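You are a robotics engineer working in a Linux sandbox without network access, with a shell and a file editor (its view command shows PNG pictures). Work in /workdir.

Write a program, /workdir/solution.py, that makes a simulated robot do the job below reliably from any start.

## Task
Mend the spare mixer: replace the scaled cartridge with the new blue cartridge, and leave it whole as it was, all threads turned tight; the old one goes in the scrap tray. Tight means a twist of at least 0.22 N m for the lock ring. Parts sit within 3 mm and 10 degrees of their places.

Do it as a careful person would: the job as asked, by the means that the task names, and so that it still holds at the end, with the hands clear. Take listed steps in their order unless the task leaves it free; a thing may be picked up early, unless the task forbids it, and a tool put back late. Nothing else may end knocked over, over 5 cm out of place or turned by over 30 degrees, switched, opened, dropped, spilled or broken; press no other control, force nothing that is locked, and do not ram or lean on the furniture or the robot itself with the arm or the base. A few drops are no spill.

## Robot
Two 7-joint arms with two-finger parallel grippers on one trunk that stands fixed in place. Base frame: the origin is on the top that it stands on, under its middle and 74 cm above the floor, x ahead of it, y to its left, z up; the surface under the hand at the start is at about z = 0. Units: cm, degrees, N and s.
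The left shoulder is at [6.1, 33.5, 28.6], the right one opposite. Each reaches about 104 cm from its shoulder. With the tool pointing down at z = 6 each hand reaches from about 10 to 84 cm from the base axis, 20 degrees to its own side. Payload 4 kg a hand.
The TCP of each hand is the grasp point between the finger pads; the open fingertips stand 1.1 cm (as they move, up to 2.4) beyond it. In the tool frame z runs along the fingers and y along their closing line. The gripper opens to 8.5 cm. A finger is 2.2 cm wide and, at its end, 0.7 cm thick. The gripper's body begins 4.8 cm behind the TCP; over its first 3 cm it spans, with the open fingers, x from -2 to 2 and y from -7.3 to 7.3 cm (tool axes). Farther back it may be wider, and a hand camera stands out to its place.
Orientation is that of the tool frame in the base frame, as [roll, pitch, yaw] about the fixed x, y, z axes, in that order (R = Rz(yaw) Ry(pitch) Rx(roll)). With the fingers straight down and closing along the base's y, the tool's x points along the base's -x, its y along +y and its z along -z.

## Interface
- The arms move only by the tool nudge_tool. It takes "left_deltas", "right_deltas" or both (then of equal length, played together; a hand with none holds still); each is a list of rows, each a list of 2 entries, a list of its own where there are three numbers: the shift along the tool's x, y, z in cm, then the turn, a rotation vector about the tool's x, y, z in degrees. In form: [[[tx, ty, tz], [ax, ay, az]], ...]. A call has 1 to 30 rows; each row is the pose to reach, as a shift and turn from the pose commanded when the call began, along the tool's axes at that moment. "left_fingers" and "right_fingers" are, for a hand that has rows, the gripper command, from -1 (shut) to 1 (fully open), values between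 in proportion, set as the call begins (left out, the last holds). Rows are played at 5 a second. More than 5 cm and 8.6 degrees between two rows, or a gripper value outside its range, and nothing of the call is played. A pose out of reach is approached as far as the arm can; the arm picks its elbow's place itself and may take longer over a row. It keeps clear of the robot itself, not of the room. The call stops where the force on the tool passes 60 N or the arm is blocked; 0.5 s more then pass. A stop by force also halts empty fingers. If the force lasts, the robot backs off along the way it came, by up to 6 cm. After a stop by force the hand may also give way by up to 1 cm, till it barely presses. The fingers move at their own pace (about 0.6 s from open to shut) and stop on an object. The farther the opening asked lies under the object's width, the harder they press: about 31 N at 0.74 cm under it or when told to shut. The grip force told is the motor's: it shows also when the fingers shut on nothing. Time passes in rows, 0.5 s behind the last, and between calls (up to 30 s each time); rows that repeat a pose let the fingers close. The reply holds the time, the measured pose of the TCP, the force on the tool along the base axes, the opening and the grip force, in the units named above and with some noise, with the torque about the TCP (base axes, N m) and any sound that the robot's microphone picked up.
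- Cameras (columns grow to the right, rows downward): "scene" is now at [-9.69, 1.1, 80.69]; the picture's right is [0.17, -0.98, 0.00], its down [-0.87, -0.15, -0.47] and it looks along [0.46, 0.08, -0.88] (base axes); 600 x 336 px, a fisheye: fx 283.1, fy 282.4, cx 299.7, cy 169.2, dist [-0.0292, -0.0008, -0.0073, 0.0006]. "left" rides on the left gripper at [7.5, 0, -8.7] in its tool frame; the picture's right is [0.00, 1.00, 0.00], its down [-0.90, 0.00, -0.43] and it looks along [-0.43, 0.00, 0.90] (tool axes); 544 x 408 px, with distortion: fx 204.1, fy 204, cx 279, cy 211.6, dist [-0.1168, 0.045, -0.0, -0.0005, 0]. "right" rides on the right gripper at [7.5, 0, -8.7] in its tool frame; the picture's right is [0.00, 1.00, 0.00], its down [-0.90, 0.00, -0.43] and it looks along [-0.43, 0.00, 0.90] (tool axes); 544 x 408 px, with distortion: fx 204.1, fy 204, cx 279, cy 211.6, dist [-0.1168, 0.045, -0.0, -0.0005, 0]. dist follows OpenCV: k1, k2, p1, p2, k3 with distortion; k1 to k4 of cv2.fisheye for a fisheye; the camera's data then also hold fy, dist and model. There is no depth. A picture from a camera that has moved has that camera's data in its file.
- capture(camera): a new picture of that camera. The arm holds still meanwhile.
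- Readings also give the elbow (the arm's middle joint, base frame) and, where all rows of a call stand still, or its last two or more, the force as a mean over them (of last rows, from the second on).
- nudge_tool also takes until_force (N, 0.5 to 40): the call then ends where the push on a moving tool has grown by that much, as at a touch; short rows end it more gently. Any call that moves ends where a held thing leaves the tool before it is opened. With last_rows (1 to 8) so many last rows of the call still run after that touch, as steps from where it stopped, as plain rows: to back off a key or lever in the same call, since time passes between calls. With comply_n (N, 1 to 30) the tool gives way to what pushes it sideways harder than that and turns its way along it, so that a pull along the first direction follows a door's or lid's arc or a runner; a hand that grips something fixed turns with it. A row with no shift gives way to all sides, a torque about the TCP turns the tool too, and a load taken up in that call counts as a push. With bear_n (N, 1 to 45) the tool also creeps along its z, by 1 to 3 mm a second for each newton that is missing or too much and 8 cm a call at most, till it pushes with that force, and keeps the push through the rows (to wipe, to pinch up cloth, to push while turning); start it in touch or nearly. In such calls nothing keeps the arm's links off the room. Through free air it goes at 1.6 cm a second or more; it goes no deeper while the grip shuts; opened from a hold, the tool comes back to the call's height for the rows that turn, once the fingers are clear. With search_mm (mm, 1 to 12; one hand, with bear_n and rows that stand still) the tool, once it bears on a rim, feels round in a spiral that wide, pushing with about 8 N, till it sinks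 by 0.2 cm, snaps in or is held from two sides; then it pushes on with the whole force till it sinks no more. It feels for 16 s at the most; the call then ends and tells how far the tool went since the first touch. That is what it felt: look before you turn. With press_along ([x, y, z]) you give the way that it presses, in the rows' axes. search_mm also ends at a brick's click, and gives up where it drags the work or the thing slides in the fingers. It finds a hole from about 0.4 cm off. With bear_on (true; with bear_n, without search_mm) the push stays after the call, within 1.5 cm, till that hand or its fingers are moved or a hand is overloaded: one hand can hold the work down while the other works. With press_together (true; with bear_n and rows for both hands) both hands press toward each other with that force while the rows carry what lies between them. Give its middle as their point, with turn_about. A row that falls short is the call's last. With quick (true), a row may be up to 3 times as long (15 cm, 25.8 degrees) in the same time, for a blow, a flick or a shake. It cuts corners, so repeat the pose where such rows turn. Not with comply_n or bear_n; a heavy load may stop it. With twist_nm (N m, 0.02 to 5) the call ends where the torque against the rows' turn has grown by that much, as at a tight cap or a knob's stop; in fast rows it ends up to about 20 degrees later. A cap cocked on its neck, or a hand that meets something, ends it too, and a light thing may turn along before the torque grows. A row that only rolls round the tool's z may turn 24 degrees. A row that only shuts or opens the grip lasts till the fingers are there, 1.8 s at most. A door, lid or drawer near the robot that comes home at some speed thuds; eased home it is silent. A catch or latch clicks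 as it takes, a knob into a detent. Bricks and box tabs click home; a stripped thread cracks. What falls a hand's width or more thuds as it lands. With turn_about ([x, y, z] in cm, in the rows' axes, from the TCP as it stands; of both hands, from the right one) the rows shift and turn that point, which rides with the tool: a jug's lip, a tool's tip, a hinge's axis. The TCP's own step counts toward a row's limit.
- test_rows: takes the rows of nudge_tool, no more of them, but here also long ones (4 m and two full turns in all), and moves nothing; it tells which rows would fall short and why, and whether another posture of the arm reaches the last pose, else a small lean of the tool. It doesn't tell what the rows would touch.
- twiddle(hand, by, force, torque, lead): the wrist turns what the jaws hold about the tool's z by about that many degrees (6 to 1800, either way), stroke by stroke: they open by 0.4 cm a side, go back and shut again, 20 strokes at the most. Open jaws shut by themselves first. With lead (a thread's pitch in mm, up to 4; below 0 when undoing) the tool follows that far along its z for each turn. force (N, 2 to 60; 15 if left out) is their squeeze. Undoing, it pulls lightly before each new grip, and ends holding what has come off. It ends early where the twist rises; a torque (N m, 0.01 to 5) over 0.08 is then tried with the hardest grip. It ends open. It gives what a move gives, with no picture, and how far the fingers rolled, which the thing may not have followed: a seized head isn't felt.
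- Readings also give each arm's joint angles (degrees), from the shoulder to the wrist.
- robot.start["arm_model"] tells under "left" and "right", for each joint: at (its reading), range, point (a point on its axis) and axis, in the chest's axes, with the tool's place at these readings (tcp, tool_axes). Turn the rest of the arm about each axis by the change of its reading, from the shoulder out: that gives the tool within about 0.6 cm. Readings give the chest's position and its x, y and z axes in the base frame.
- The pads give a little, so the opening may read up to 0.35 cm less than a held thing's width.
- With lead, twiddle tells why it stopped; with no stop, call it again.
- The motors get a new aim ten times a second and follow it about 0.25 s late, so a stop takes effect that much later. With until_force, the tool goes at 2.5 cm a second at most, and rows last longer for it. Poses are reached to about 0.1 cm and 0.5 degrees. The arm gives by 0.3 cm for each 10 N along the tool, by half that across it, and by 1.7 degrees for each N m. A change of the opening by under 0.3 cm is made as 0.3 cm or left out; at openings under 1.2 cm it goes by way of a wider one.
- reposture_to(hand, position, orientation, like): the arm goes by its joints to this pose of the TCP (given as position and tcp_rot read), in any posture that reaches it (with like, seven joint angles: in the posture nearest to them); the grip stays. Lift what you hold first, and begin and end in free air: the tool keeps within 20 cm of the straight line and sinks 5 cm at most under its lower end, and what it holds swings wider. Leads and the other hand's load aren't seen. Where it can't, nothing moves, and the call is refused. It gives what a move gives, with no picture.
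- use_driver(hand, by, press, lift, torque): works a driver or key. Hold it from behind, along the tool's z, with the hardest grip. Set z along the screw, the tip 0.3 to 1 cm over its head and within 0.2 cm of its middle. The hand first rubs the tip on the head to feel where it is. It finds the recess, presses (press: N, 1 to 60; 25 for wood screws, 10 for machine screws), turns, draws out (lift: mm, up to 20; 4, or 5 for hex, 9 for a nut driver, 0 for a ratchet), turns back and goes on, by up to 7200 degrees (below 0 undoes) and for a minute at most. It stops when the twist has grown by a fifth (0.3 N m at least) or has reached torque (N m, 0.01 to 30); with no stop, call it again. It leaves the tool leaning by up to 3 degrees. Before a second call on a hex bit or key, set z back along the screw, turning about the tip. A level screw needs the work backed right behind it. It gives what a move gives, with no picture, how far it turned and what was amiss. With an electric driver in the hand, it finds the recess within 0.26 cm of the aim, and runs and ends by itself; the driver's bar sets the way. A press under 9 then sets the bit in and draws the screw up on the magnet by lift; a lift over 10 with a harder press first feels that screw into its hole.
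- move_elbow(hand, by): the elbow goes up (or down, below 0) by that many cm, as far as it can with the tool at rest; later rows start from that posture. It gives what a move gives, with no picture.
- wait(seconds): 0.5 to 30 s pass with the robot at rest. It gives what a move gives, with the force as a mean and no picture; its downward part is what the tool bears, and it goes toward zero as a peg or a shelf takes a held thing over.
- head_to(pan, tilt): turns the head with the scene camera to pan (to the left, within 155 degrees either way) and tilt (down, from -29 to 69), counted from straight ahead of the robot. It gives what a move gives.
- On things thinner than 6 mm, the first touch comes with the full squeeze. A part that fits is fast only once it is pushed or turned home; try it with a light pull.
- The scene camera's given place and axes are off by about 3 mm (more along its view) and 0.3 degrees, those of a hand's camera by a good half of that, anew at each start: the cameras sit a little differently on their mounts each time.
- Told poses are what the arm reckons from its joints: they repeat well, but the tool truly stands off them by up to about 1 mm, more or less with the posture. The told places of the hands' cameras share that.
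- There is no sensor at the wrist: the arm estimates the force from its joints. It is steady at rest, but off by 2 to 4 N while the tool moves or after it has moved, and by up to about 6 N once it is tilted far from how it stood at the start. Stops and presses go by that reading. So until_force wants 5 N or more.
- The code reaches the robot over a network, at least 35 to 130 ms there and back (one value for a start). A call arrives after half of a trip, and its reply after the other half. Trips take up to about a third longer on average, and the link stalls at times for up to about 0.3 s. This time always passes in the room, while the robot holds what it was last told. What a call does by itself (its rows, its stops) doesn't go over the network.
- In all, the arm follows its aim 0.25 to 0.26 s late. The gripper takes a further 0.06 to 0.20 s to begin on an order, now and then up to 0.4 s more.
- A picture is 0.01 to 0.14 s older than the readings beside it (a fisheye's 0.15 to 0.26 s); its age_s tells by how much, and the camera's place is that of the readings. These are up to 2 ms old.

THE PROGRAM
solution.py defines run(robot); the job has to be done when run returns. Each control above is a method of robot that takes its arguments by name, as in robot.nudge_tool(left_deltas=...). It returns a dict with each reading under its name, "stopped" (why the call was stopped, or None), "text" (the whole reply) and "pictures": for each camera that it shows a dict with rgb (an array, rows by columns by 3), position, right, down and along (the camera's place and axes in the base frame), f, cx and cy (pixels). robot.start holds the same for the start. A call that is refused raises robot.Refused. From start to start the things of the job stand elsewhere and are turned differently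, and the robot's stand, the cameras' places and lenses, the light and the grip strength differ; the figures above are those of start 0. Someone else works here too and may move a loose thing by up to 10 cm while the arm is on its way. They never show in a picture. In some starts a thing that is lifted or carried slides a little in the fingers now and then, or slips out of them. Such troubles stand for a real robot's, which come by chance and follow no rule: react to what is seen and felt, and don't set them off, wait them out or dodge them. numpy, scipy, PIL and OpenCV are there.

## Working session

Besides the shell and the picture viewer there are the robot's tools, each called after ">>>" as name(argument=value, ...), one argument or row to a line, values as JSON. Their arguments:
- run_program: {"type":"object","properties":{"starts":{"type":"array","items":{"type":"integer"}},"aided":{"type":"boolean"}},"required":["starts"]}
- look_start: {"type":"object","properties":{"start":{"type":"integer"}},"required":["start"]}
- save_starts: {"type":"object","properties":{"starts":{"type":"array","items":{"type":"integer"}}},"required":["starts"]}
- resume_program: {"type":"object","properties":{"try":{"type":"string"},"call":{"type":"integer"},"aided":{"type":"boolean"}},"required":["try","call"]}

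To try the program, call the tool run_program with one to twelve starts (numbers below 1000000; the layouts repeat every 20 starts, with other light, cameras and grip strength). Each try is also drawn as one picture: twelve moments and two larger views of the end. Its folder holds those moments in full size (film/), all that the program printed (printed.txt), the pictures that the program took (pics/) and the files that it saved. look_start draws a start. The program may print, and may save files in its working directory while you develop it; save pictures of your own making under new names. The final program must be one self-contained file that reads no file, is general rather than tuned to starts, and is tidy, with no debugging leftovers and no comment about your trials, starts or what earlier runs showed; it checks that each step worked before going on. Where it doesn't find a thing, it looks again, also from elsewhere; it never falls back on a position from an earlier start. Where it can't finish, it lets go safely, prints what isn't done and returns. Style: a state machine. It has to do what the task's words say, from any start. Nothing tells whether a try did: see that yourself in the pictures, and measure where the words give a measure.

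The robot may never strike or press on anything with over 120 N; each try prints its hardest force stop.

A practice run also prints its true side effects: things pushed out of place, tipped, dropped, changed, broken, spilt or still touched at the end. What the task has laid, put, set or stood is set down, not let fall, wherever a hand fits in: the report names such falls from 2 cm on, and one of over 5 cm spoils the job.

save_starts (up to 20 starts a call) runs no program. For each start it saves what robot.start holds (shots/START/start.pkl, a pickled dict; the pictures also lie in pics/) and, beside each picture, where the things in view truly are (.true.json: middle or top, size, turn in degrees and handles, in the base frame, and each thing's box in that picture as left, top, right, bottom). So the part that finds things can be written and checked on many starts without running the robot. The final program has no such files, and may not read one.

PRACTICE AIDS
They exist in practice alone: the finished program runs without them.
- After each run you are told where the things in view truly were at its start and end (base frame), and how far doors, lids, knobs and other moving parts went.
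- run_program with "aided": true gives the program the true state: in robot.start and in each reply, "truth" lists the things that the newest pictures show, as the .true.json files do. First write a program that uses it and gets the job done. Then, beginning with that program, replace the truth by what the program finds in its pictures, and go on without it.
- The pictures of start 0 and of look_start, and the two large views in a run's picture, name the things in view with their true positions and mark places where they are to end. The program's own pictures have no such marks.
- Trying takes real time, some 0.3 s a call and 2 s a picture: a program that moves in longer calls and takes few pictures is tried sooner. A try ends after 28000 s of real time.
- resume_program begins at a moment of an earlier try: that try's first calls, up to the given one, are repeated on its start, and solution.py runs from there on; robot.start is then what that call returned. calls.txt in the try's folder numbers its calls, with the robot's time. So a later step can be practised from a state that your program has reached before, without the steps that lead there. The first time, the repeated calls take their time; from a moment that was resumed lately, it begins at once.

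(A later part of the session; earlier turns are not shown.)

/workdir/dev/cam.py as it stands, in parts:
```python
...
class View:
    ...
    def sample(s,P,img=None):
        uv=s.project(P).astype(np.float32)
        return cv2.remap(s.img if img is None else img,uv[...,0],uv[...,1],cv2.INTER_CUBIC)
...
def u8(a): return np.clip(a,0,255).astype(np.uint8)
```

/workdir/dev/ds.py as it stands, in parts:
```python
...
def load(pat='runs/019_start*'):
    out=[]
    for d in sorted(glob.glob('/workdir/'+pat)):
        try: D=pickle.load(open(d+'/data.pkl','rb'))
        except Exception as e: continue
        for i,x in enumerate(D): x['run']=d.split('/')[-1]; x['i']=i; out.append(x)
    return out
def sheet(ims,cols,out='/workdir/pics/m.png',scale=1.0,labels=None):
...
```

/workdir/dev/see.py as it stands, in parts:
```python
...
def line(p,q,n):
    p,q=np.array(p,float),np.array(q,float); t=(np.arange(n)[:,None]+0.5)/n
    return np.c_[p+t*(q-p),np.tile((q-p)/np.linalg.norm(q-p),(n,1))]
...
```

```bash
cd /workdir; ls; ls dev; cat dev/lib.py; cat dev/see.py; cat dev/mod.py
```

```text
dev
pics
runs
shots
solution.py
start0
a1.py
a2.py
cal.pkl
cam.py
ds.py
e1.py
e10.py
e11.py
e12.py
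e13.py
e2.py
e3.py
e4.py
e5.py
e6.py
e7.py
e8.py
e9.py
kin.py
lib.py
m.sh
mod.py
mont.py
see.py
t1.py
t2.py
t3.py
t4.py
t5.py
t6.py
tol.py
import numpy as np, cv2, pickle, time
from scipy.spatial.transform import Rotation as Rot

def rpy(a): return Rot.from_euler('xyz', a, degrees=True).as_matrix()
def rz(a): return Rot.from_euler('z', a, degrees=True).as_matrix()
def ry(a): return Rot.from_euler('y', a, degrees=True).as_matrix()
def rx(a): return Rot.from_euler('x', a, degrees=True).as_matrix()
DOWN = np.diag([-1., 1., -1.])
def down(yaw=0., lean=0.):
    # lean>0: fingers point forward (away from camera side)
    return rz(yaw) @ ry(-lean) @ DOWN

class Bot:
    def __init__(s, robot):
        s.r = robot; s.last = robot.start; s.n = 0
        s.cmd = {h: s.pose(h) for h in ('left', 'right')}
    def pose(s, h):
        return np.array(s.last[h + '_position'], float), rpy(s.last[h + '_tcp_rot'])
    def take(s, rep):
        if 'left_position' in rep: s.last = rep
        return rep
    def show(s, h, tag=''):
        L = s.last
        print(tag, 't', L['time'], h, L[h+'_position'], L[h+'_tcp_rot'], 'F', L[h+'_wrist_force'], 'T', L[h+'_ft_torque'], 'op', L[h+'_opening'], 'g', L[h+'_grip_force'], 'J7', L[h+'_joint angles'][6], (L['stopped'] or '')[:70])
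    def extra(s):
        keep=[l for l in s.last['text'].split('\n') if not l.startswith(('left_','right_','chest','head','time'))]
        keep=[l for l in keep if 'joints allow' not in l and 'stops so far' not in l and not l.startswith('stopped in')]
        if keep: print('    >>', ' | '.join(keep))
    def rows(s, h, p, R, step=4., ang=8., nmin=1):
        p0, R0 = s.cmd[h]
        d = R0.T @ (np.array(p, float) - p0)
        rv = Rot.from_matrix(R0.T @ R).as_rotvec(degrees=True)
        roll = np.linalg.norm(rv[:2]) < 1e-3
        n = int(max(nmin, np.ceil(np.linalg.norm(d) / step), np.ceil(np.linalg.norm(rv) / ang)))
        return [[(d * k / n).tolist(), (rv * k / n).tolist()] for k in range(1, n + 1)]
    def move(s, h, p=None, R=None, fingers=None, step=4., ang=8., hold=0, nmin=1, tag='', **kw):
        p = s.cmd[h][0] if p is None else np.array(p, float)
        R = s.cmd[h][1] if R is None else R
        rows = s.rows(h, p, R, step, ang, nmin)
        if len(rows) + hold > 30:
            p0, R0 = s.cmd[h]
            rv = Rot.from_matrix(R0.T @ R).as_rotvec()
            s.move(h, (p0 + p) / 2, R0 @ Rot.from_rotvec(rv / 2).as_matrix(), fingers, step, ang, **kw)
            if s.last['stopped']: return s.last
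            return s.move(h, p, R, fingers, step, ang, hold, tag=tag, **kw)
        rows += [rows[-1]] * hold
        a = {h + '_deltas': rows}
        if fingers is not None: a[h + '_fingers'] = float(fingers)
        rep = s.take(s.r.nudge_tool(**a, **kw))
        if rep['stopped'] or 'bear_n' in kw or 'comply_n' in kw: s.cmd[h] = s.pose(h)
        else: s.cmd[h] = (p, R)
        s.show(h, tag or 'move'); s.extra()
        return rep
    def grip(s, h, width, n=4, tag='grip'):
        return s.move(h, fingers=np.clip(width / 8.5 * 2 - 1, -1, 1), hold=n - 1, tag=tag)
    def sync(s, h): s.cmd[h] = s.pose(h)
    def call(s, name, h, **kw):
        rep = s.take(getattr(s.r, name)(**kw))
        s.sync(h); s.show(h, name); s.extra()
        return rep
    def snap(s, cam, name=None):
        rep = s.r.capture(camera=cam)
        pic = rep['pictures'][cam]
        if name:
            pickle.dump(dict(pic=pic, last={k: v for k, v in s.last.items() if k != 'pictures'}, truth=rep.get('truth')), open(name + '.pkl', 'wb'))
        return rep
def thing(rep, name):
    for t in rep.get('truth') or []:
        if t['name'] == name: return t

def tr(b,*names,rep=None):
    rep=rep or b.last
    print('      T',[(t['name'],t.get('centre'),t.get('yaw'),t.get('tilt'),t.get('foot_top_z')) for t in rep.get('truth',[]) if any(n in t['name'] for n in names)])
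import numpy as np, cv2
from scipy.ndimage import gaussian_filter1d
from scipy.spatial.transform import Rotation as Rot
def rz(a): return Rot.from_euler('z', a, degrees=True).as_matrix()
def ry(a): return Rot.from_euler('y', a, degrees=True).as_matrix()

class View:
    def __init__(s,pic,shift=(0,0,0),gain=(1,1,1)):
        s.rgb=pic['rgb']
        rgb=pic['rgb'].astype(np.float32)*np.float32(gain)
        r,g,b=cv2.split(rgb); t=r+g+b+20
        s.feat=cv2.merge([np.log(t),(r-b)/t,(g-(r+b)/2)/t])
        u,_,vt=np.linalg.svd(np.array([pic['right'],pic['down'],pic['along']],float)); s.R=u@vt
        s.p=np.array(pic['position'],float)+shift
        s.f=np.array([pic['f'],pic.get('fy',pic['f'])]); s.c=np.array([pic['cx'],pic['cy']]); s.k=np.array(pic['dist'],float); s.fish='fish' in str(pic['model'])
    def project(s,P):
        q=(np.asarray(P,float)-s.p)@s.R.T
        z=np.maximum(q[...,2:],1e-3); xy=q[...,:2]/z; r2=(xy**2).sum(-1,keepdims=True); k=s.k
        if s.fish:
            r=np.sqrt(r2)+1e-9; t=np.arctan(r); t2=t*t
            xy=xy*t*(1+t2*(k[0]+t2*(k[1]+t2*(k[2]+t2*k[3]))))/r
        else:
            x,y=xy[...,:1],xy[...,1:]
            xy=xy*(1+r2*(k[0]+r2*(k[1]+r2*k[4])))+np.concatenate([2*k[2]*x*y+k[3]*(r2+2*x*x),k[2]*(r2+2*y*y)+2*k[3]*x*y],-1)
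        return xy*s.f+s.c
    def read(s,uv,img=None):
        uv=uv.astype(np.float32); flat=uv.reshape(uv.shape[0],-1,2)
        out=cv2.remap(s.feat if img is None else img,flat[...,0],flat[...,1],cv2.INTER_LINEAR,borderMode=cv2.BORDER_REPLICATE)
        return out.reshape(uv.shape[:-1]+(-1,))

def circle(r,z,n=48,a0=0,a1=360):
    a=np.radians(np.linspace(a0,a1,n,endpoint=False)+(a1-a0)/n/2); c,s=np.cos(a),np.sin(a)
    return np.c_[r*c,r*s,0*a+z,-s,c,0*a]
def line(p,q,n):
    p,q=np.array(p,float),np.array(q,float); t=(np.arange(n)[:,None]+0.5)/n
    return np.c_[p+t*(q-p),np.tile((q-p)/np.linalg.norm(q-p),(n,1))]
def place(pose,P): return P@(rz(pose[3])@ry(pose[4])).T+pose[:3]
WEIGHT=np.array([1.0,3.5,6.0])
STEP=0.25
def fit(view,contours,pose,sigma,reach=0.7,turn=0,debug=False):
    """contours: list of (points+tangents, sense)"""
    pose=np.array(pose,float); start=pose.copy(); sigma=np.array(sigma,float)
    C=np.vstack([c for c,_ in contours]); group=np.concatenate([[k]*len(c) for k,(c,_) in enumerate(contours)])
    sense=np.array([s for _,s in contours],float)[group]; signed=np.abs(sense).sum(1)>0
    free=np.flatnonzero(sigma); N=len(C); G=np.eye(len(contours))[group]; slack=np.zeros(len(contours))
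    for it in range(4):
        uv=view.project(place(pose,C[:,:3])); t=view.project(place(pose,C[:,:3]+0.01*C[:,3:]))-uv
        t/=np.linalg.norm(t,axis=1,keepdims=True); n=np.c_[-t[:,1],t[:,0]]
        J=np.stack([((view.project(place(pose+0.01*e,C[:,:3]))-uv)*n).sum(1)/0.01 for e in np.eye(5)],1)
        span=3.0
        if it==0:
            g=np.arange(-reach,reach+1e-6,0.06); yaws=np.arange(-turn,turn+1e-6,1.0)
            cand=np.stack(np.meshgrid(g,g,[0],yaws,[0]),-1).reshape(-1,5); D=cand@J.T; span+=np.abs(D).max()
        K=int(span/STEP)+8; offs=np.arange(-K,K+1)*STEP
        F=view.read(uv[:,None,None]+offs[:,None,None]*n[:,None,None]+np.array([-1.,0,1])[:,None]*t[:,None,None]).mean(2)
        dF=gaussian_filter1d(F,0.7/STEP,axis=1,order=1)/STEP*WEIGHT
        E=np.where(signed[:,None],np.maximum((dF*sense[:,None]).sum(2),0),np.linalg.norm(dF,axis=2))
        if it==0:
            S=np.tanh(E/0.15)
            pose+=cand[S[np.arange(N),np.rint(D/STEP).astype(int)+K].mean(1).argmax()]; continue
        peak=(E[:,1:-1]>=E[:,:-2])&(E[:,1:-1]>E[:,2:])
        k=(peak*E[:,1:-1]*np.exp(-0.5*((offs[1:-1]-(G@slack)[:,None])/1.2)**2)).argmax(1)+1; i=np.arange(N)
        a,b,c=E[i,k-1],E[i,k],E[i,k+1]
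        d=offs[k]+STEP*0.5*(a-c)/np.minimum(a-2*b+c,-1e-6); w0=np.tanh(b/0.12)**2*(np.abs(d)<3)
        A=np.c_[J[:,free],G]; prior=np.r_[0.4/sigma[free],np.full(len(slack),0.4/0.3)]; x=np.r_[0*free,slack]
        for _ in range(6):
            w=w0/(1+((d-A@x)/0.5)**2)**2
            x=np.linalg.solve((A.T*w)@A+np.diag(prior**2),(A.T*w)@d+prior**2*np.r_[(start-pose)[free],0*slack])
        res=d-A@x; pose[free]+=x[:len(free)]; slack=x[len(free):]
    good=(b>0.06)&(np.abs(res)<0.6)&(np.abs(d)<2)
    if debug: return pose,good.mean(),dict(uv=uv+n*d[:,None],good=good,slack=slack,each=[good[group==g].mean() for g in range(len(contours))],model=view.project(place(pose,C[:,:3])))
    return pose,good.mean()
from see import *
ANY=(0,0,0); WARMER=(0,1,0); COOLER=(0,-1,0); LIGHTER=(1,0,0); DARKER=(-1,0,0); BRASS_IN=(0,0.5,0.8); BRASS_OUT=(0,-0.5,-0.8); CHROME_OUT=(-0.4,0.9,0)
M={'mixer1':[(circle(2.75,15.95,60,25,335),CHROME_OUT)],
'mixer2':[(circle(2.75,15.95,60,25,335),CHROME_OUT),(circle(1.33,16.7),LIGHTER)],
'mixer3':[(circle(2.35,15.8),BRASS_OUT),(circle(1.32,15.8),BRASS_IN)],
'mixer4':[(circle(2.25,15.2),BRASS_OUT),(circle(1.77,15.2),BRASS_IN)]}
M['mixer5']=M['mixer6']=M['mixer4']
def square(h,z,n=6):
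    c=[(h,-h),(h,h),(-h,h),(-h,-h)]
    return np.vstack([line((*np.array(c[k])*0.85+np.array(c[(k+1)%4])*0.15,z),(*np.array(c[k])*0.15+np.array(c[(k+1)%4])*0.85,z),n) for k in range(4)])
P={'lock ring':[(circle(2.35,1.7),BRASS_OUT),(circle(1.3,1.7),ANY)],
'dome cover':[(circle(2.6,2.2),WARMER),(circle(1.3,2.9),ANY)],
'mixer handle':[(circle(1.62,2.1,40,35,325),WARMER),(np.vstack([line((2.2,-0.75,2.3),(8.2,-0.75,2.9),16),line((8.2,0.75,2.9),(2.2,0.75,2.3),16)]),WARMER),(line((8.5,-0.5,2.95),(8.5,0.5,2.95),6),WARMER)],
'blue cartridge':[(circle(1.75,3.6,60,20,340),WARMER),(square(0.45,6.8),ANY)]}
def calib(D,r):
    X=[x for x in D if x['run']==r and x['tag']=='nadir mixer3'][:2]
    from cam import axis
    c=axis(X[0]['known']['spare mixer']); A=[];b=[]
    for x in X:
        p,_=fit(View(x['pic']),M['mixer3'],[*c,0,90,0],[1,1,0,0,0]); R=tool(x)
        A.append(np.c_[np.eye(2),-R[:2,:2]]); b.append(p[:2])
    s=np.linalg.solve(np.vstack(A),np.concatenate(b)); return s[:2],np.r_[s[2:],0]
def tool(x): return Rot.from_euler('xyz',x['last']['left_tcp_rot'],degrees=True).as_matrix()
def calib3(D,r):
    from scipy.optimize import least_squares
    c,b=calib(D,r)
    X=[x for x in D if x['run']==r and x['tag'] in('nadir mixer2','mixer2')]
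    for it in range(2):
        A=[];y=[]
        for x in X:
            R=tool(x);v=View(x['pic'],R@b);p,_=fit(v,M['mixer2'][1:],[*c,0,90,0],[1,1,0,0,0],reach=0.4); ray=np.r_[p[:2],16.7]-v.p
            Pj=np.c_[np.eye(2),-ray[:2]/ray[2]]
            A.append(np.c_[np.eye(2),-Pj@R]);y.append(p[:2])
        s,res=np.linalg.lstsq(np.vstack(A),np.concatenate(y),rcond=None)[:2]; c=s[:2]; b=b+s[2:]
    return c,b,np.sqrt(res/len(y)/2)
```

```bash
cd /workdir; cat dev/a2.py; cat dev/t6.py; cat dev/ds.py; cat dev/cam.py; cat dev/kin.py
```

```text
NAMES=['blue cartridge','lock ring','dome cover','mixer handle','scaled cartridge','spare mixer','scrap tray']
class A(Bot):
    def __init__(s,robot):
        s.T={}; s.held=None; s.rel=None; s.k=0; s.data=[]
        Bot.__init__(s,robot); s.note(robot.start)
    def show(s,h,tag=''):
        L=s.last
        if L['stopped'] and 'as much as was asked' not in L['stopped']: print('!! STOP',tag,L['time'],L[h+'_position'],L['stopped'])
    def extra(s):
        keep=[l for l in s.last['text'].split('\n') if not l.startswith(('left_','right_','chest','head','time','stopped in','stops so')) and 'joints allow' not in l]
        keep=[l for l in keep if 'pop' not in l and 'snap' not in l and 'as much as was asked' not in l and 'press' not in l]
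        if keep: print('    >>',s.last['time'], ' | '.join(keep))
    def take(s,rep):
        Bot.take(s,rep); s.note(rep); return rep
    def note(s,rep):
        p,R=s.pose('left')
        for t in rep.get('truth') or []:
            n=t['name']
            if n not in NAMES: continue
            o=s.T.get(n)
            if n==s.held:
                rel=R.T@(np.array(t['centre'])-p)
                if s.rel is None: s.rel=(rel,t['tilt'])
                elif np.linalg.norm(rel-s.rel[0])>0.2 or abs(t['tilt']-s.rel[1])>2:
                    print('!! INHAND',s.last['time'],n,np.round(rel-s.rel[0],2),'tilt',t['tilt'],t['centre'],'tcp',p,'op',s.last['left_opening']); s.rel=(rel,t['tilt'])
            elif o and (np.linalg.norm(np.array(o['centre'])-t['centre'])>0.25 or abs((o['yaw']-t['yaw']+180)%360-180)>3):
                print('!! MOVED',s.last['time'],n,o['centre'],o['yaw'],'->',t['centre'],t['yaw'],t['tilt'],'tcp',p)
            s.T[n]=t
    def look(s,tag,cam='left'):
        rep=s.r.capture(camera=cam); s.note(rep)
        pic=rep['pictures'][cam]
        s.data.append(dict(tag=tag,pic=pic,last={k:v for k,v in s.last.items() if k not in('pictures','truth')},truth=rep.get('truth'),known=dict(s.T),held=s.held))
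    def axis(s,n):
        t=s.T[n]; a=np.radians(t['yaw']); u=np.array([np.cos(a),np.sin(a)])
        k={'spare mixer':4.87,'mixer handle':3.38,'blue cartridge':-0.15,'scaled cartridge':-0.15}.get(n,0)
        return np.array(t['centre'][:2])+k*u
    def go(s,xy=None,z=None,yaw=None,**kw):
        h='left'; p,R=s.cmd[h]; p=p.copy()
        if xy is not None: p[:2]=xy
        if z is not None: p[2]=z
        if yaw is not None:
            while abs(yaw-s.yaw)>120:
                s.yaw+=np.sign(yaw-s.yaw)*100; s.move(h,None,down(s.yaw))
            s.yaw=yaw
        r=s.move(h,p,down(s.yaw),**kw)
        if not r['stopped'] and not kw.get('bear_n') and np.linalg.norm(s.pose(h)[0]-p)>0.15 and not s.held=='x':
            s.sync(h); r=s.move(h,p,down(s.yaw),hold=1)
        return r
def W(w): return w/8.5*2-1
class Lost(Exception): pass
def run(robot):
    b=A(robot); b.yaw=0
    try: job(b)
    except Lost as e:
        print('LOST',e); b.held=None
        robot.wait(seconds=2); b.go(z=30,fingers=1); b.look('lost'); b.look('lost','scene'); print([(n,t['centre'],t['yaw'],t['tilt']) for n,t in b.T.items()])
    finally: pickle.dump(b.data,open('data.pkl','wb'))

def job(b):
    h='left'
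    b.take(b.r.head_to(pan=0,tilt=62))
    c=b.axis('spare mixer')
    b.move('right',[33,c[1]-41,34],down(-50))
    b.look('scene','scene')
    print('right elbow',b.last['right_elbow'])
    WD={'mixer handle':3.4,'dome cover':5.5,'lock ring':4.87,'scaled cartridge':0.9,'blue cartridge':0.9}
    GZ={'mixer handle':2.6,'dome cover':2.5,'lock ring':2.25,'scaled cartridge':7.4,'blue cartridge':7.4}
    def U(y): return np.array([np.cos(np.radians(y)),np.sin(np.radians(y))])
    def take(n):
        b.grip(h,0); b.held=n; b.rel=None; b.note(b.last)
        if abs(b.last['left_opening']-WD[n])>0.3: raise Lost(n+' grip %s'%b.last['left_opening'])
    def chk():
        if abs(b.last['left_opening']-WD[b.held])>0.3: raise Lost('%s op %s t %s tcp %s'%(b.held,b.last['left_opening'],b.last['time'],b.last['left_position']))
    def nadir(tag,a,z,yaw): b.go(a+7.5*U(yaw),z,yaw); b.look('nadir '+tag)
    def pick(n,yaw,nad=False):
        for k in range(4):
            a=b.axis(n); ky=b.T[n]['yaw']; z=b.T[n]['foot_top_z'][0]+GZ[n]
            if n=='mixer handle': yaw=(ky+180)%360
            if n=='blue cartridge': yaw=min([y for y in (ky+90*i for i in range(-4,8)) if 0<=y<=300],key=lambda y:abs(y-150)+(0 if abs((y-ky)%360-180)<1 else 200))
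            if b.cmd[h][0][2]<24: b.go(z=24)
            b.go(a,24,yaw,fingers=W(WD[n]+2)); b.look('far '+n)
            if np.linalg.norm(b.axis(n)-a)>0.2: continue
            if z<10:
                b.go(z=z+5); b.look('near '+n)
                if np.linalg.norm(b.axis(n)-a)>0.2: continue
                if nad and (n!='mixer handle' or a[0]<c[0]-9):
                    nadir(n,a,z+5,yaw); b.go(a)
            b.go(z=z,hold=1); b.look('at '+n)
            if np.linalg.norm(b.axis(n)-a)<0.2: break
        take(n); b.look('grip '+n); b.go(z=z+4,step=1); chk(); b.look('lift '+n); b.go(z=max(z+5,24.5)); chk()
        return yaw,ky
    def put(xy,yaw=None):
        n=b.held; z=1+GZ[n]+(0.4 if 'scaled' in n else 0)
        b.go(xy,yaw=yaw); chk(); b.go(z=z+2); chk(); b.look('low '+n); b.go(z=z-1,step=0.3,until_force=6); chk()
        b.grip(h,WD[n]+2); b.held=None; b.sync(h); b.go(z=z+5); b.look('put '+n); b.go(z=24)
    def retry(n,f):
        for k in range(4):
            try: return f()
            except Lost as e:
                b.held=None; b.take(b.r.wait(seconds=2)); b.sync(h); b.go(z=28); b.go(fingers=1); b.look('lost '+n); b.look('lost '+n,'scene'); t=b.T[n]
                print('LOST',e,'now',t['centre'],t['yaw'],t['tilt'],t['foot_top_z'],'mixer',c)
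                if t['tilt']>4: raise
    def seat(zh,zlo,yaw,zok):
        n=b.held; c=b.axis('spare mixer'); b.go(c,yaw=yaw); chk(); b.go(z=zh,hold=2); chk(); b.look('hover '+n)
        for k in range(5):
            c=b.axis('spare mixer'); b.go(b.cmd[h][0][:2]+c-b.axis(n),zh,hold=1)
            r=b.go(z=zlo,step=0.25,until_force=7); chk()
            print('seat',n,r['left_position'][2],b.T[n]['foot_top_z'][0],b.T[n]['tilt'])
            if b.T[n]['foot_top_z'][0]<zok: b.look('seated '+n); return
            b.go(z=zh)
        raise Lost('no seat')
    def survey(tag,z):
        for y in (90,180,270): b.go(c,z,y); b.look(tag)
        nadir(tag,c,z+1,180); nadir(tag,c,z+1,90); b.go(z=24)
    b.go(c,30,90); b.look('mixer0'); survey('mixer1',24)
    retry('mixer handle',lambda:(pick('mixer handle',90),put(c+[-11,-2],90)))
    survey('mixer2',22)
    retry('dome cover',lambda:(pick('dome cover',90),put(c+[-10.5,-10],90)))
    survey('mixer3',22); b.go(c,21,0); b.look('mixer3'); c=b.axis('lock ring')
    z=16.3
    for k in range(4):
        b.go(c,z,0,fingers=W(6.4),hold=1); take('lock ring')
        rows=[[[0,0,-0.15*270/360*i/18],[0,0,-15*i]] for i in range(1,19)]
        r=b.take(b.r.nudge_tool(left_deltas=rows)); b.show(h); b.extra(); z+=0.1125; b.yaw=270; b.cmd[h]=(np.r_[c,z],down(270))
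        if k==3: b.go(z=z+0.2)
        b.grip(h,6.4); b.held=None; b.sync(h)
    retry('lock ring',lambda:(pick('lock ring',270),put(c+[-10,-18.5],90)))
    survey('mixer4',22)
    retry('scaled cartridge',lambda:(pick('scaled cartridge',90),put(np.array(b.T['scrap tray']['centre'][:2]))))
    survey('mixer5',20)
    def blue():
        yaw,ky=pick('blue cartridge',0,True)
        yin=(yaw-ky+b.T['spare mixer']['yaw'])%360
        seat(23.8,18.4,yin-360*(yin>315),12)
    retry('blue cartridge',blue)
    b.grip(h,3); b.held=None; b.sync(h); b.go(z=22); survey('mixer6',22)
    retry('lock ring',lambda:(pick('lock ring',90,True),seat(20,16,270,14.7)))
    c=b.cmd[h][0][:2]; z=b.pose(h)[0][2]-0.05
    for k in range(7):
        rows=[[[0,0,0.15*270/360*i/27],[0,0,10*i]] for i in range(1,28)]
        r=b.take(b.r.nudge_tool(left_deltas=rows,twist_nm=0.35))
        st=r['stopped']
        if st:
            b.sync(h); y0=b.T['lock ring']['yaw']; out=[]
            b.yaw=(r['left_tcp_rot'][2]+180+45)%360-45
            if b.yaw<40:
                b.grip(h,6.4); b.held=None; b.sync(h); b.go(c,z,200,hold=1); take('lock ring')
            for i in range(6):
                b.yaw-=4; r=b.move(h,None,down(b.yaw),hold=3,ang=2); out.append((r['left_ft_torque'][2],round(r['left_tcp_rot'][2]-b.yaw)%360-180,b.T['lock ring']['yaw']))
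            print('tight',k,y0,out,b.T['spare mixer']['yaw'])
        b.grip(h,6.4); b.held=None; b.sync(h); b.yaw=(r['left_tcp_rot'][2]+180+45)%360-45
        if st: break
        z-=0.1125; b.go(c,z,270,hold=1); take('lock ring')
    b.go(z=22); b.go(yaw=90); b.look('mixer7'); b.go(z=24)
    def press(w,z):
        c=b.axis('spare mixer'); b.go(c,z+1.5,fingers=W(w),hold=2); r=b.go(z=z-0.6,step=0.25,until_force=6); t=r['left_position'][2]
        r=b.move(h,hold=9,bear_n=27); print('pressed',t,r['left_position'][2],r.get('heard'))
        b.move(h,b.cmd[h][0]+[0,0,3]); b.sync(h)
    retry('dome cover',lambda:(pick('dome cover',90,True),seat(20.5,15.8,90,14.1)))
    b.grip(h,7.5); b.held=None; b.sync(h); b.go(z=20.5); press(3.0,19.1); b.go(z=22); b.look('mixer8'); b.go(z=24)
    retry('mixer handle',lambda:(pick('mixer handle',90,True),seat(23,19,90,17.3)))
    b.grip(h,5.5); b.held=None; b.sync(h); b.go(z=23.5); press(0.0,21.9); b.look('mixer9'); b.go(z=30); b.look('end')
    print('END')
from ds import *
from mod import *
from cam import axis
D=load(); CAL=pickle.load(open('cal.pkl','rb'))
np.set_printoptions(precision=2,suppress=True,linewidth=220)
P={'lock ring':[(circle(2.32,1.7),(0,-0.3,-0.95)),(circle(1.3,1.7),(0.7,0,0.7))],
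'dome cover':[(circle(2.6,2.0),WARMER),(circle(1.28,2.9),LIGHTER)],
'mixer handle':[(circle(1.65,1.85,40,35,325),WARMER),(np.vstack([line((2.2,-0.76,1.9),(8.2,-0.76,2.85),16),line((8.2,0.76,2.85),(2.2,0.76,1.9),16)]),WARMER),(line((8.47,-0.5,2.9),(8.47,0.5,2.9),8),WARMER)],
'blue cartridge':[(circle(1.71,3.6,60,20,340),WARMER),(square(0.46,6.8),ANY)]}
for n in P:
 ref={}
 for pre in ('nadir ','near ','at ','grip '):
  E=[];Q=[];S=[]
  for x in D:
    t=x['known'].get(n)
    if x['tag']!=pre+n or t['tilt']>1 or t['centre'][2]>10: continue
    c,b,_=CAL[x['run']]; R=tool(x); v=View(x['pic'],R@b); c=axis(t); yaw=t['yaw']+180*(n=='mixer handle')
    p,s,dbg=fit(v,P[n],[*c+[0.3,-0.2],t['foot_top_z'][0],yaw,0],[1,1,0,10*(n in('mixer handle','blue cartridge')),0],debug=True)
    key=(x['run'],yaw)
    if pre=='nadir ': ref[key]=p[:2]
    else: c=ref.get(key,c)
    e=R[:2,:2].T@(p[:2]-c)
    if pre=='grip ': e[1]=(R.T@(p[:3]-x['last']['left_position']))[1]
    E.append(np.r_[e,p[3]-yaw]);Q.append(dbg['each']);S.append(dbg['slack'])
  E=np.array(E);print('%-22s'%(pre+n),len(E),'mean',E.mean(0),'sd',E.std(0),'max',np.abs(E).max(0),'q',np.mean(Q,0),np.min(Q,0),'slack',np.mean(S,0))
x=[x for x in D if x['tag']=='nadir mixer handle' and x['run']=='019_start10'][0];t=x['known']['mixer handle'];print(t)
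v=View(x['pic'],tool(x)@CAL[x['run']][1])
for tilt in (0,10,19):
  print(tilt,fit(v,P['mixer handle'],[*axis(t),1+1.7*np.sin(np.radians(tilt)),90,tilt],[1,1,0,10,0],debug=True)[::2][0],fit(v,P['mixer handle'],[*axis(t),1+1.7*np.sin(np.radians(tilt)),90,tilt],[1,1,0,10,0],debug=True)[2]['each'])
import pickle, glob, numpy as np, cv2
def load(pat='runs/019_start*'):
    out=[]
    for d in sorted(glob.glob('/workdir/'+pat)):
        try: D=pickle.load(open(d+'/data.pkl','rb'))
        except Exception as e: continue
        for i,x in enumerate(D): x['run']=d.split('/')[-1]; x['i']=i; out.append(x)
    return out
def sheet(ims,cols,out='/workdir/pics/m.png',scale=1.0,labels=None):
    ims=[cv2.resize(np.ascontiguousarray(i),None,fx=scale,fy=scale,interpolation=cv2.INTER_CUBIC if scale>=1 else cv2.INTER_AREA) for i in ims]
    ims=[np.dstack([i]*3) if i.ndim==2 else i for i in ims]
    h=max(i.shape[0] for i in ims);w=max(i.shape[1] for i in ims);rows=(len(ims)+cols-1)//cols
    S=np.zeros((h*rows,w*cols,3),np.uint8)
    for k,i in enumerate(ims):
        i=i.copy()
        if labels: cv2.putText(i,str(labels[k]),(2,12),0,0.42,(0,0,0),3); cv2.putText(i,str(labels[k]),(2,12),0,0.42,(255,255,255),1)
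        S[k//cols*h:k//cols*h+i.shape[0],k%cols*w:k%cols*w+i.shape[1]]=i
    cv2.imwrite(out,S[...,::-1])
import numpy as np, cv2
class View:
    def __init__(s,pic):
        s.rgb=pic['rgb']; s.img=pic['rgb'].astype(np.float32)
        s.p=np.array(pic['position'],float); R=np.array([pic['right'],pic['down'],pic['along']],float)
        u,_,vt=np.linalg.svd(R); s.R=u@vt
        s.f=np.array([pic['f'],pic.get('fy',pic['f'])]); s.c=np.array([pic['cx'],pic['cy']]); s.k=np.array(pic['dist'],float); s.fish='fish' in str(pic['model'])
    def project(s,P):
        q=(np.asarray(P,float)-s.p)@s.R.T
        z=np.maximum(q[...,2:],1e-3); xy=q[...,:2]/z; r2=(xy**2).sum(-1,keepdims=True); k=s.k
        if s.fish:
            r=np.sqrt(r2)+1e-9; t=np.arctan(r); t2=t*t
            xy=xy*t*(1+t2*(k[0]+t2*(k[1]+t2*(k[2]+t2*k[3]))))/r
        else:
            x,y=xy[...,:1],xy[...,1:]
            xy=xy*(1+r2*(k[0]+r2*(k[1]+r2*k[4])))+np.concatenate([2*k[2]*x*y+k[3]*(r2+2*x*x),k[2]*(r2+2*y*y)+2*k[3]*x*y],-1)
        return xy*s.f+s.c
    def sample(s,P,img=None):
        uv=s.project(P).astype(np.float32)
        return cv2.remap(s.img if img is None else img,uv[...,0],uv[...,1],cv2.INTER_CUBIC)
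    def ortho(s,c,z,half,res):
        g=np.arange(-half,half+1e-6,res); X,Y=np.meshgrid(-g,-g,indexing='ij')
        return s.sample(np.dstack([X+c[0],Y+c[1],X*0+z]))
def axis(t):
    a=np.radians(t['yaw']); k={'spare mixer':4.87,'mixer handle':3.38,'blue cartridge':-0.15,'scaled cartridge':-0.15}.get(t['name'],0)
    return np.array(t['centre'][:2])+k*np.array([np.cos(a),np.sin(a)])
def u8(a): return np.clip(a,0,255).astype(np.uint8)
import numpy as np, pickle
from scipy.spatial.transform import Rotation as Rot
from scipy.optimize import least_squares
def fk(m,q,chest=np.array([0,0,28.59])):
    R=np.eye(3);t=np.zeros(3);pts=[]
    for a,p,ax,qq in zip(m['at'],m['point'],m['axis'],q):
        p=np.array(p);ax=np.array(ax)/np.linalg.norm(ax)
        pts.append(R@p+t+chest)
        r=Rot.from_rotvec(ax*np.radians(qq-a)).as_matrix()
        t=R@(p-r@p)+t;R=R@r
    return R@np.array(m['tcp'])+t+chest,R@np.array(m['tool_axes']).T,pts
def ik(m,p,R,q0,w=None):
    lo,hi=np.array(m['range']).T
    def f(q):
        P,RR,pts=fk(m,q)
        return np.r_[P-p,Rot.from_matrix(RR@R.T).as_rotvec()*30,0.02*q[2],0.02*q[4]]
    s=least_squares(f,np.clip(q0,lo+1,hi-1),bounds=(lo,hi));return s.x,np.abs(s.fun[:6]).max()
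if __name__=='__main__':
    from lib import *
    np.set_printoptions(precision=1,suppress=True)
    M=pickle.load(open('/workdir/shots/0/start.pkl','rb'))['arm_model']
    for q in ([-31.3, 66.2, -116.2, 128.3, 62.0, 67.4, 166.1],[-61.7, 33.3, -79.0, 145.1, 110.1, 37.3, 74.6]):
        P,R,pts=fk(M['right'],q);print(P,pts[3],pts[4],pts[5])
    for p in ([30,-1.5,18],[30,8.5,14],[35,-6.5,14],[39.6,-24.5,5],[25,16,5],[27,34,5],[20,10,3],[20,20,3],[20,0,3],[20,-10,3],[45,20,2],[30,45,2]):
        q,e=ik(M['left'],np.array(p),down(90),np.array([20,20,0,100,0,60,60.]));print(p,q,round(e,2),fk(M['left'],q)[2][3])
```

View /workdir/start0/pics/000_scene.png

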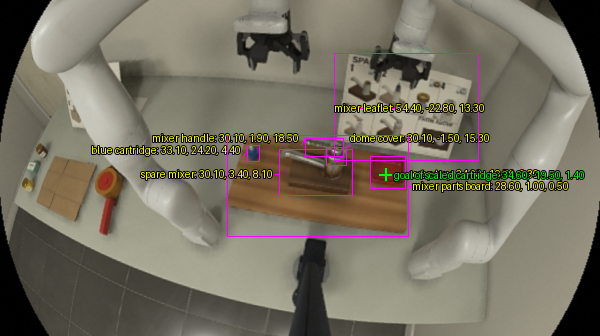

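```bash
cd /workdir/dev; cat > v1.py <<'E'
from ds import *
ims=[pickle.load(open('../runs/021_start0/hand%d.pkl'%a,'rb'))['pic']['rgb'] for a in (0,90,180)]
ims.append(pickle.load(open('../runs/020_start0/over0.pkl','rb'))['pic']['rgb'])
sheet(ims,2)
E
python3 v1.py; cat ../shots/0/pics/*scene*.true.json | head -c 2500
```

```text
{"time_s": 0.0, "things": [{"name": "blue cartridge", "centre": [33.1, 24.2, 4.4], "size": [3.8, 3.5, 6.8], "yaw": 158.0, "tilt": 0, "foot_top_z": [1.0, 7.8], "box": [247, 145, 259, 161]}, {"name": "dome cover", "centre": [30.1, -1.5, 15.3], "size": [5.5, 5.5, 2.9], "yaw": -90.0, "tilt": 0, "foot_top_z": [13.8, 16.7], "box": [326, 147, 346, 165]}, {"name": "mixer handle", "centre": [30.1, 1.9, 18.5], "size": [10.2, 3.4, 2.9], "yaw": -90.0, "tilt": 0, "foot_top_z": [17.0, 20.0], "box": [305, 138, 343, 156]}, {"name": "mixer scrap", "top": [34.6, -19.5, 1.4], "size": [10.4, 8.4], "yaw": -90.0}, {"name": "mixer leaflet", "centre": [54.4, -22.8, 13.3], "size": [42.0, 19.3, 26.5], "yaw": -90.0, "tilt": 0, "foot_top_z": [0.0, 26.5], "box": [334, 53, 478, 160]}, {"name": "scrap tray", "centre": [34.6, -19.5, 2.3], "size": [11.0, 9.0, 2.5], "yaw": -90.0, "tilt": 0, "foot_top_z": [1.0, 3.5], "box": [370, 156, 405, 188]}, {"name": "spare mixer", "centre": [30.1, 3.4, 8.1], "size": [21.7, 11.0, 14.2], "yaw": -90.0, "tilt": 0, "foot_top_z": [1.0, 15.2], "box": [279, 149, 352, 195]}, {"name": "mixer parts board", "centre": [28.6, 1.0, 0.5], "size": [56.0, 27.0, 1.0], "yaw": -90.0, "tilt": 0, "foot_top_z": [0.0, 1.0], "box": [227, 135, 408, 236]}]}
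```

View /workdir/pics/m.png

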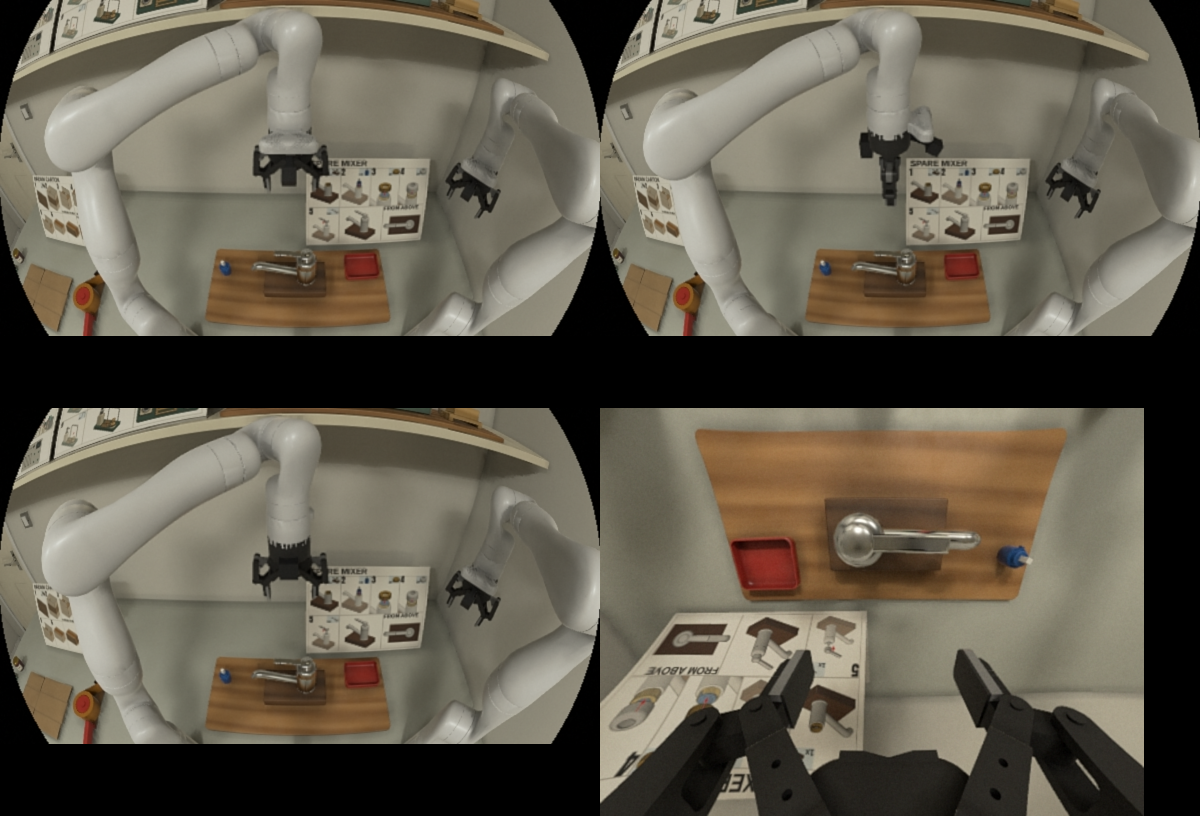

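```bash
cd /workdir/dev; cat > v1.py <<'E'
from ds import *
from cam import *
from lib import rpy
ims=[]
for a in (0,90,180):
    d=pickle.load(open('../runs/021_start0/hand%d.pkl'%a,'rb')); v=View(d['pic']); p=np.array(d['last']['left_position'])
    x0={0:-7.5,90:0,180:0}[a]
    Y,Z=np.meshgrid(np.arange(14,-14,-0.07),np.arange(26,-4,-0.07))
    im=u8(v.sample(np.dstack([0*Y+p[0]+x0,Y+p[1],Z+p[2]]))*1.5)
    for g in range(-12,13,4): cv2.line(im,(int((14-g)/0.07),0),(int((14-g)/0.07),500),(0,255,0),1)
    for g in range(0,26,4): cv2.line(im,(0,int((26-g)/0.07)),(500,int((26-g)/0.07)),(0,255,0),1)
    ims.append(im); print(v.p,p)
sheet(ims,3)
E
python3 v1.py
```

```text
[-7.65  0.   83.31] [32.98  1.96 42.01]
[-7.65  0.   83.31] [33.02  2.05 41.98]
[-7.65  0.   83.31] [32.99  2.   42.  ]
```

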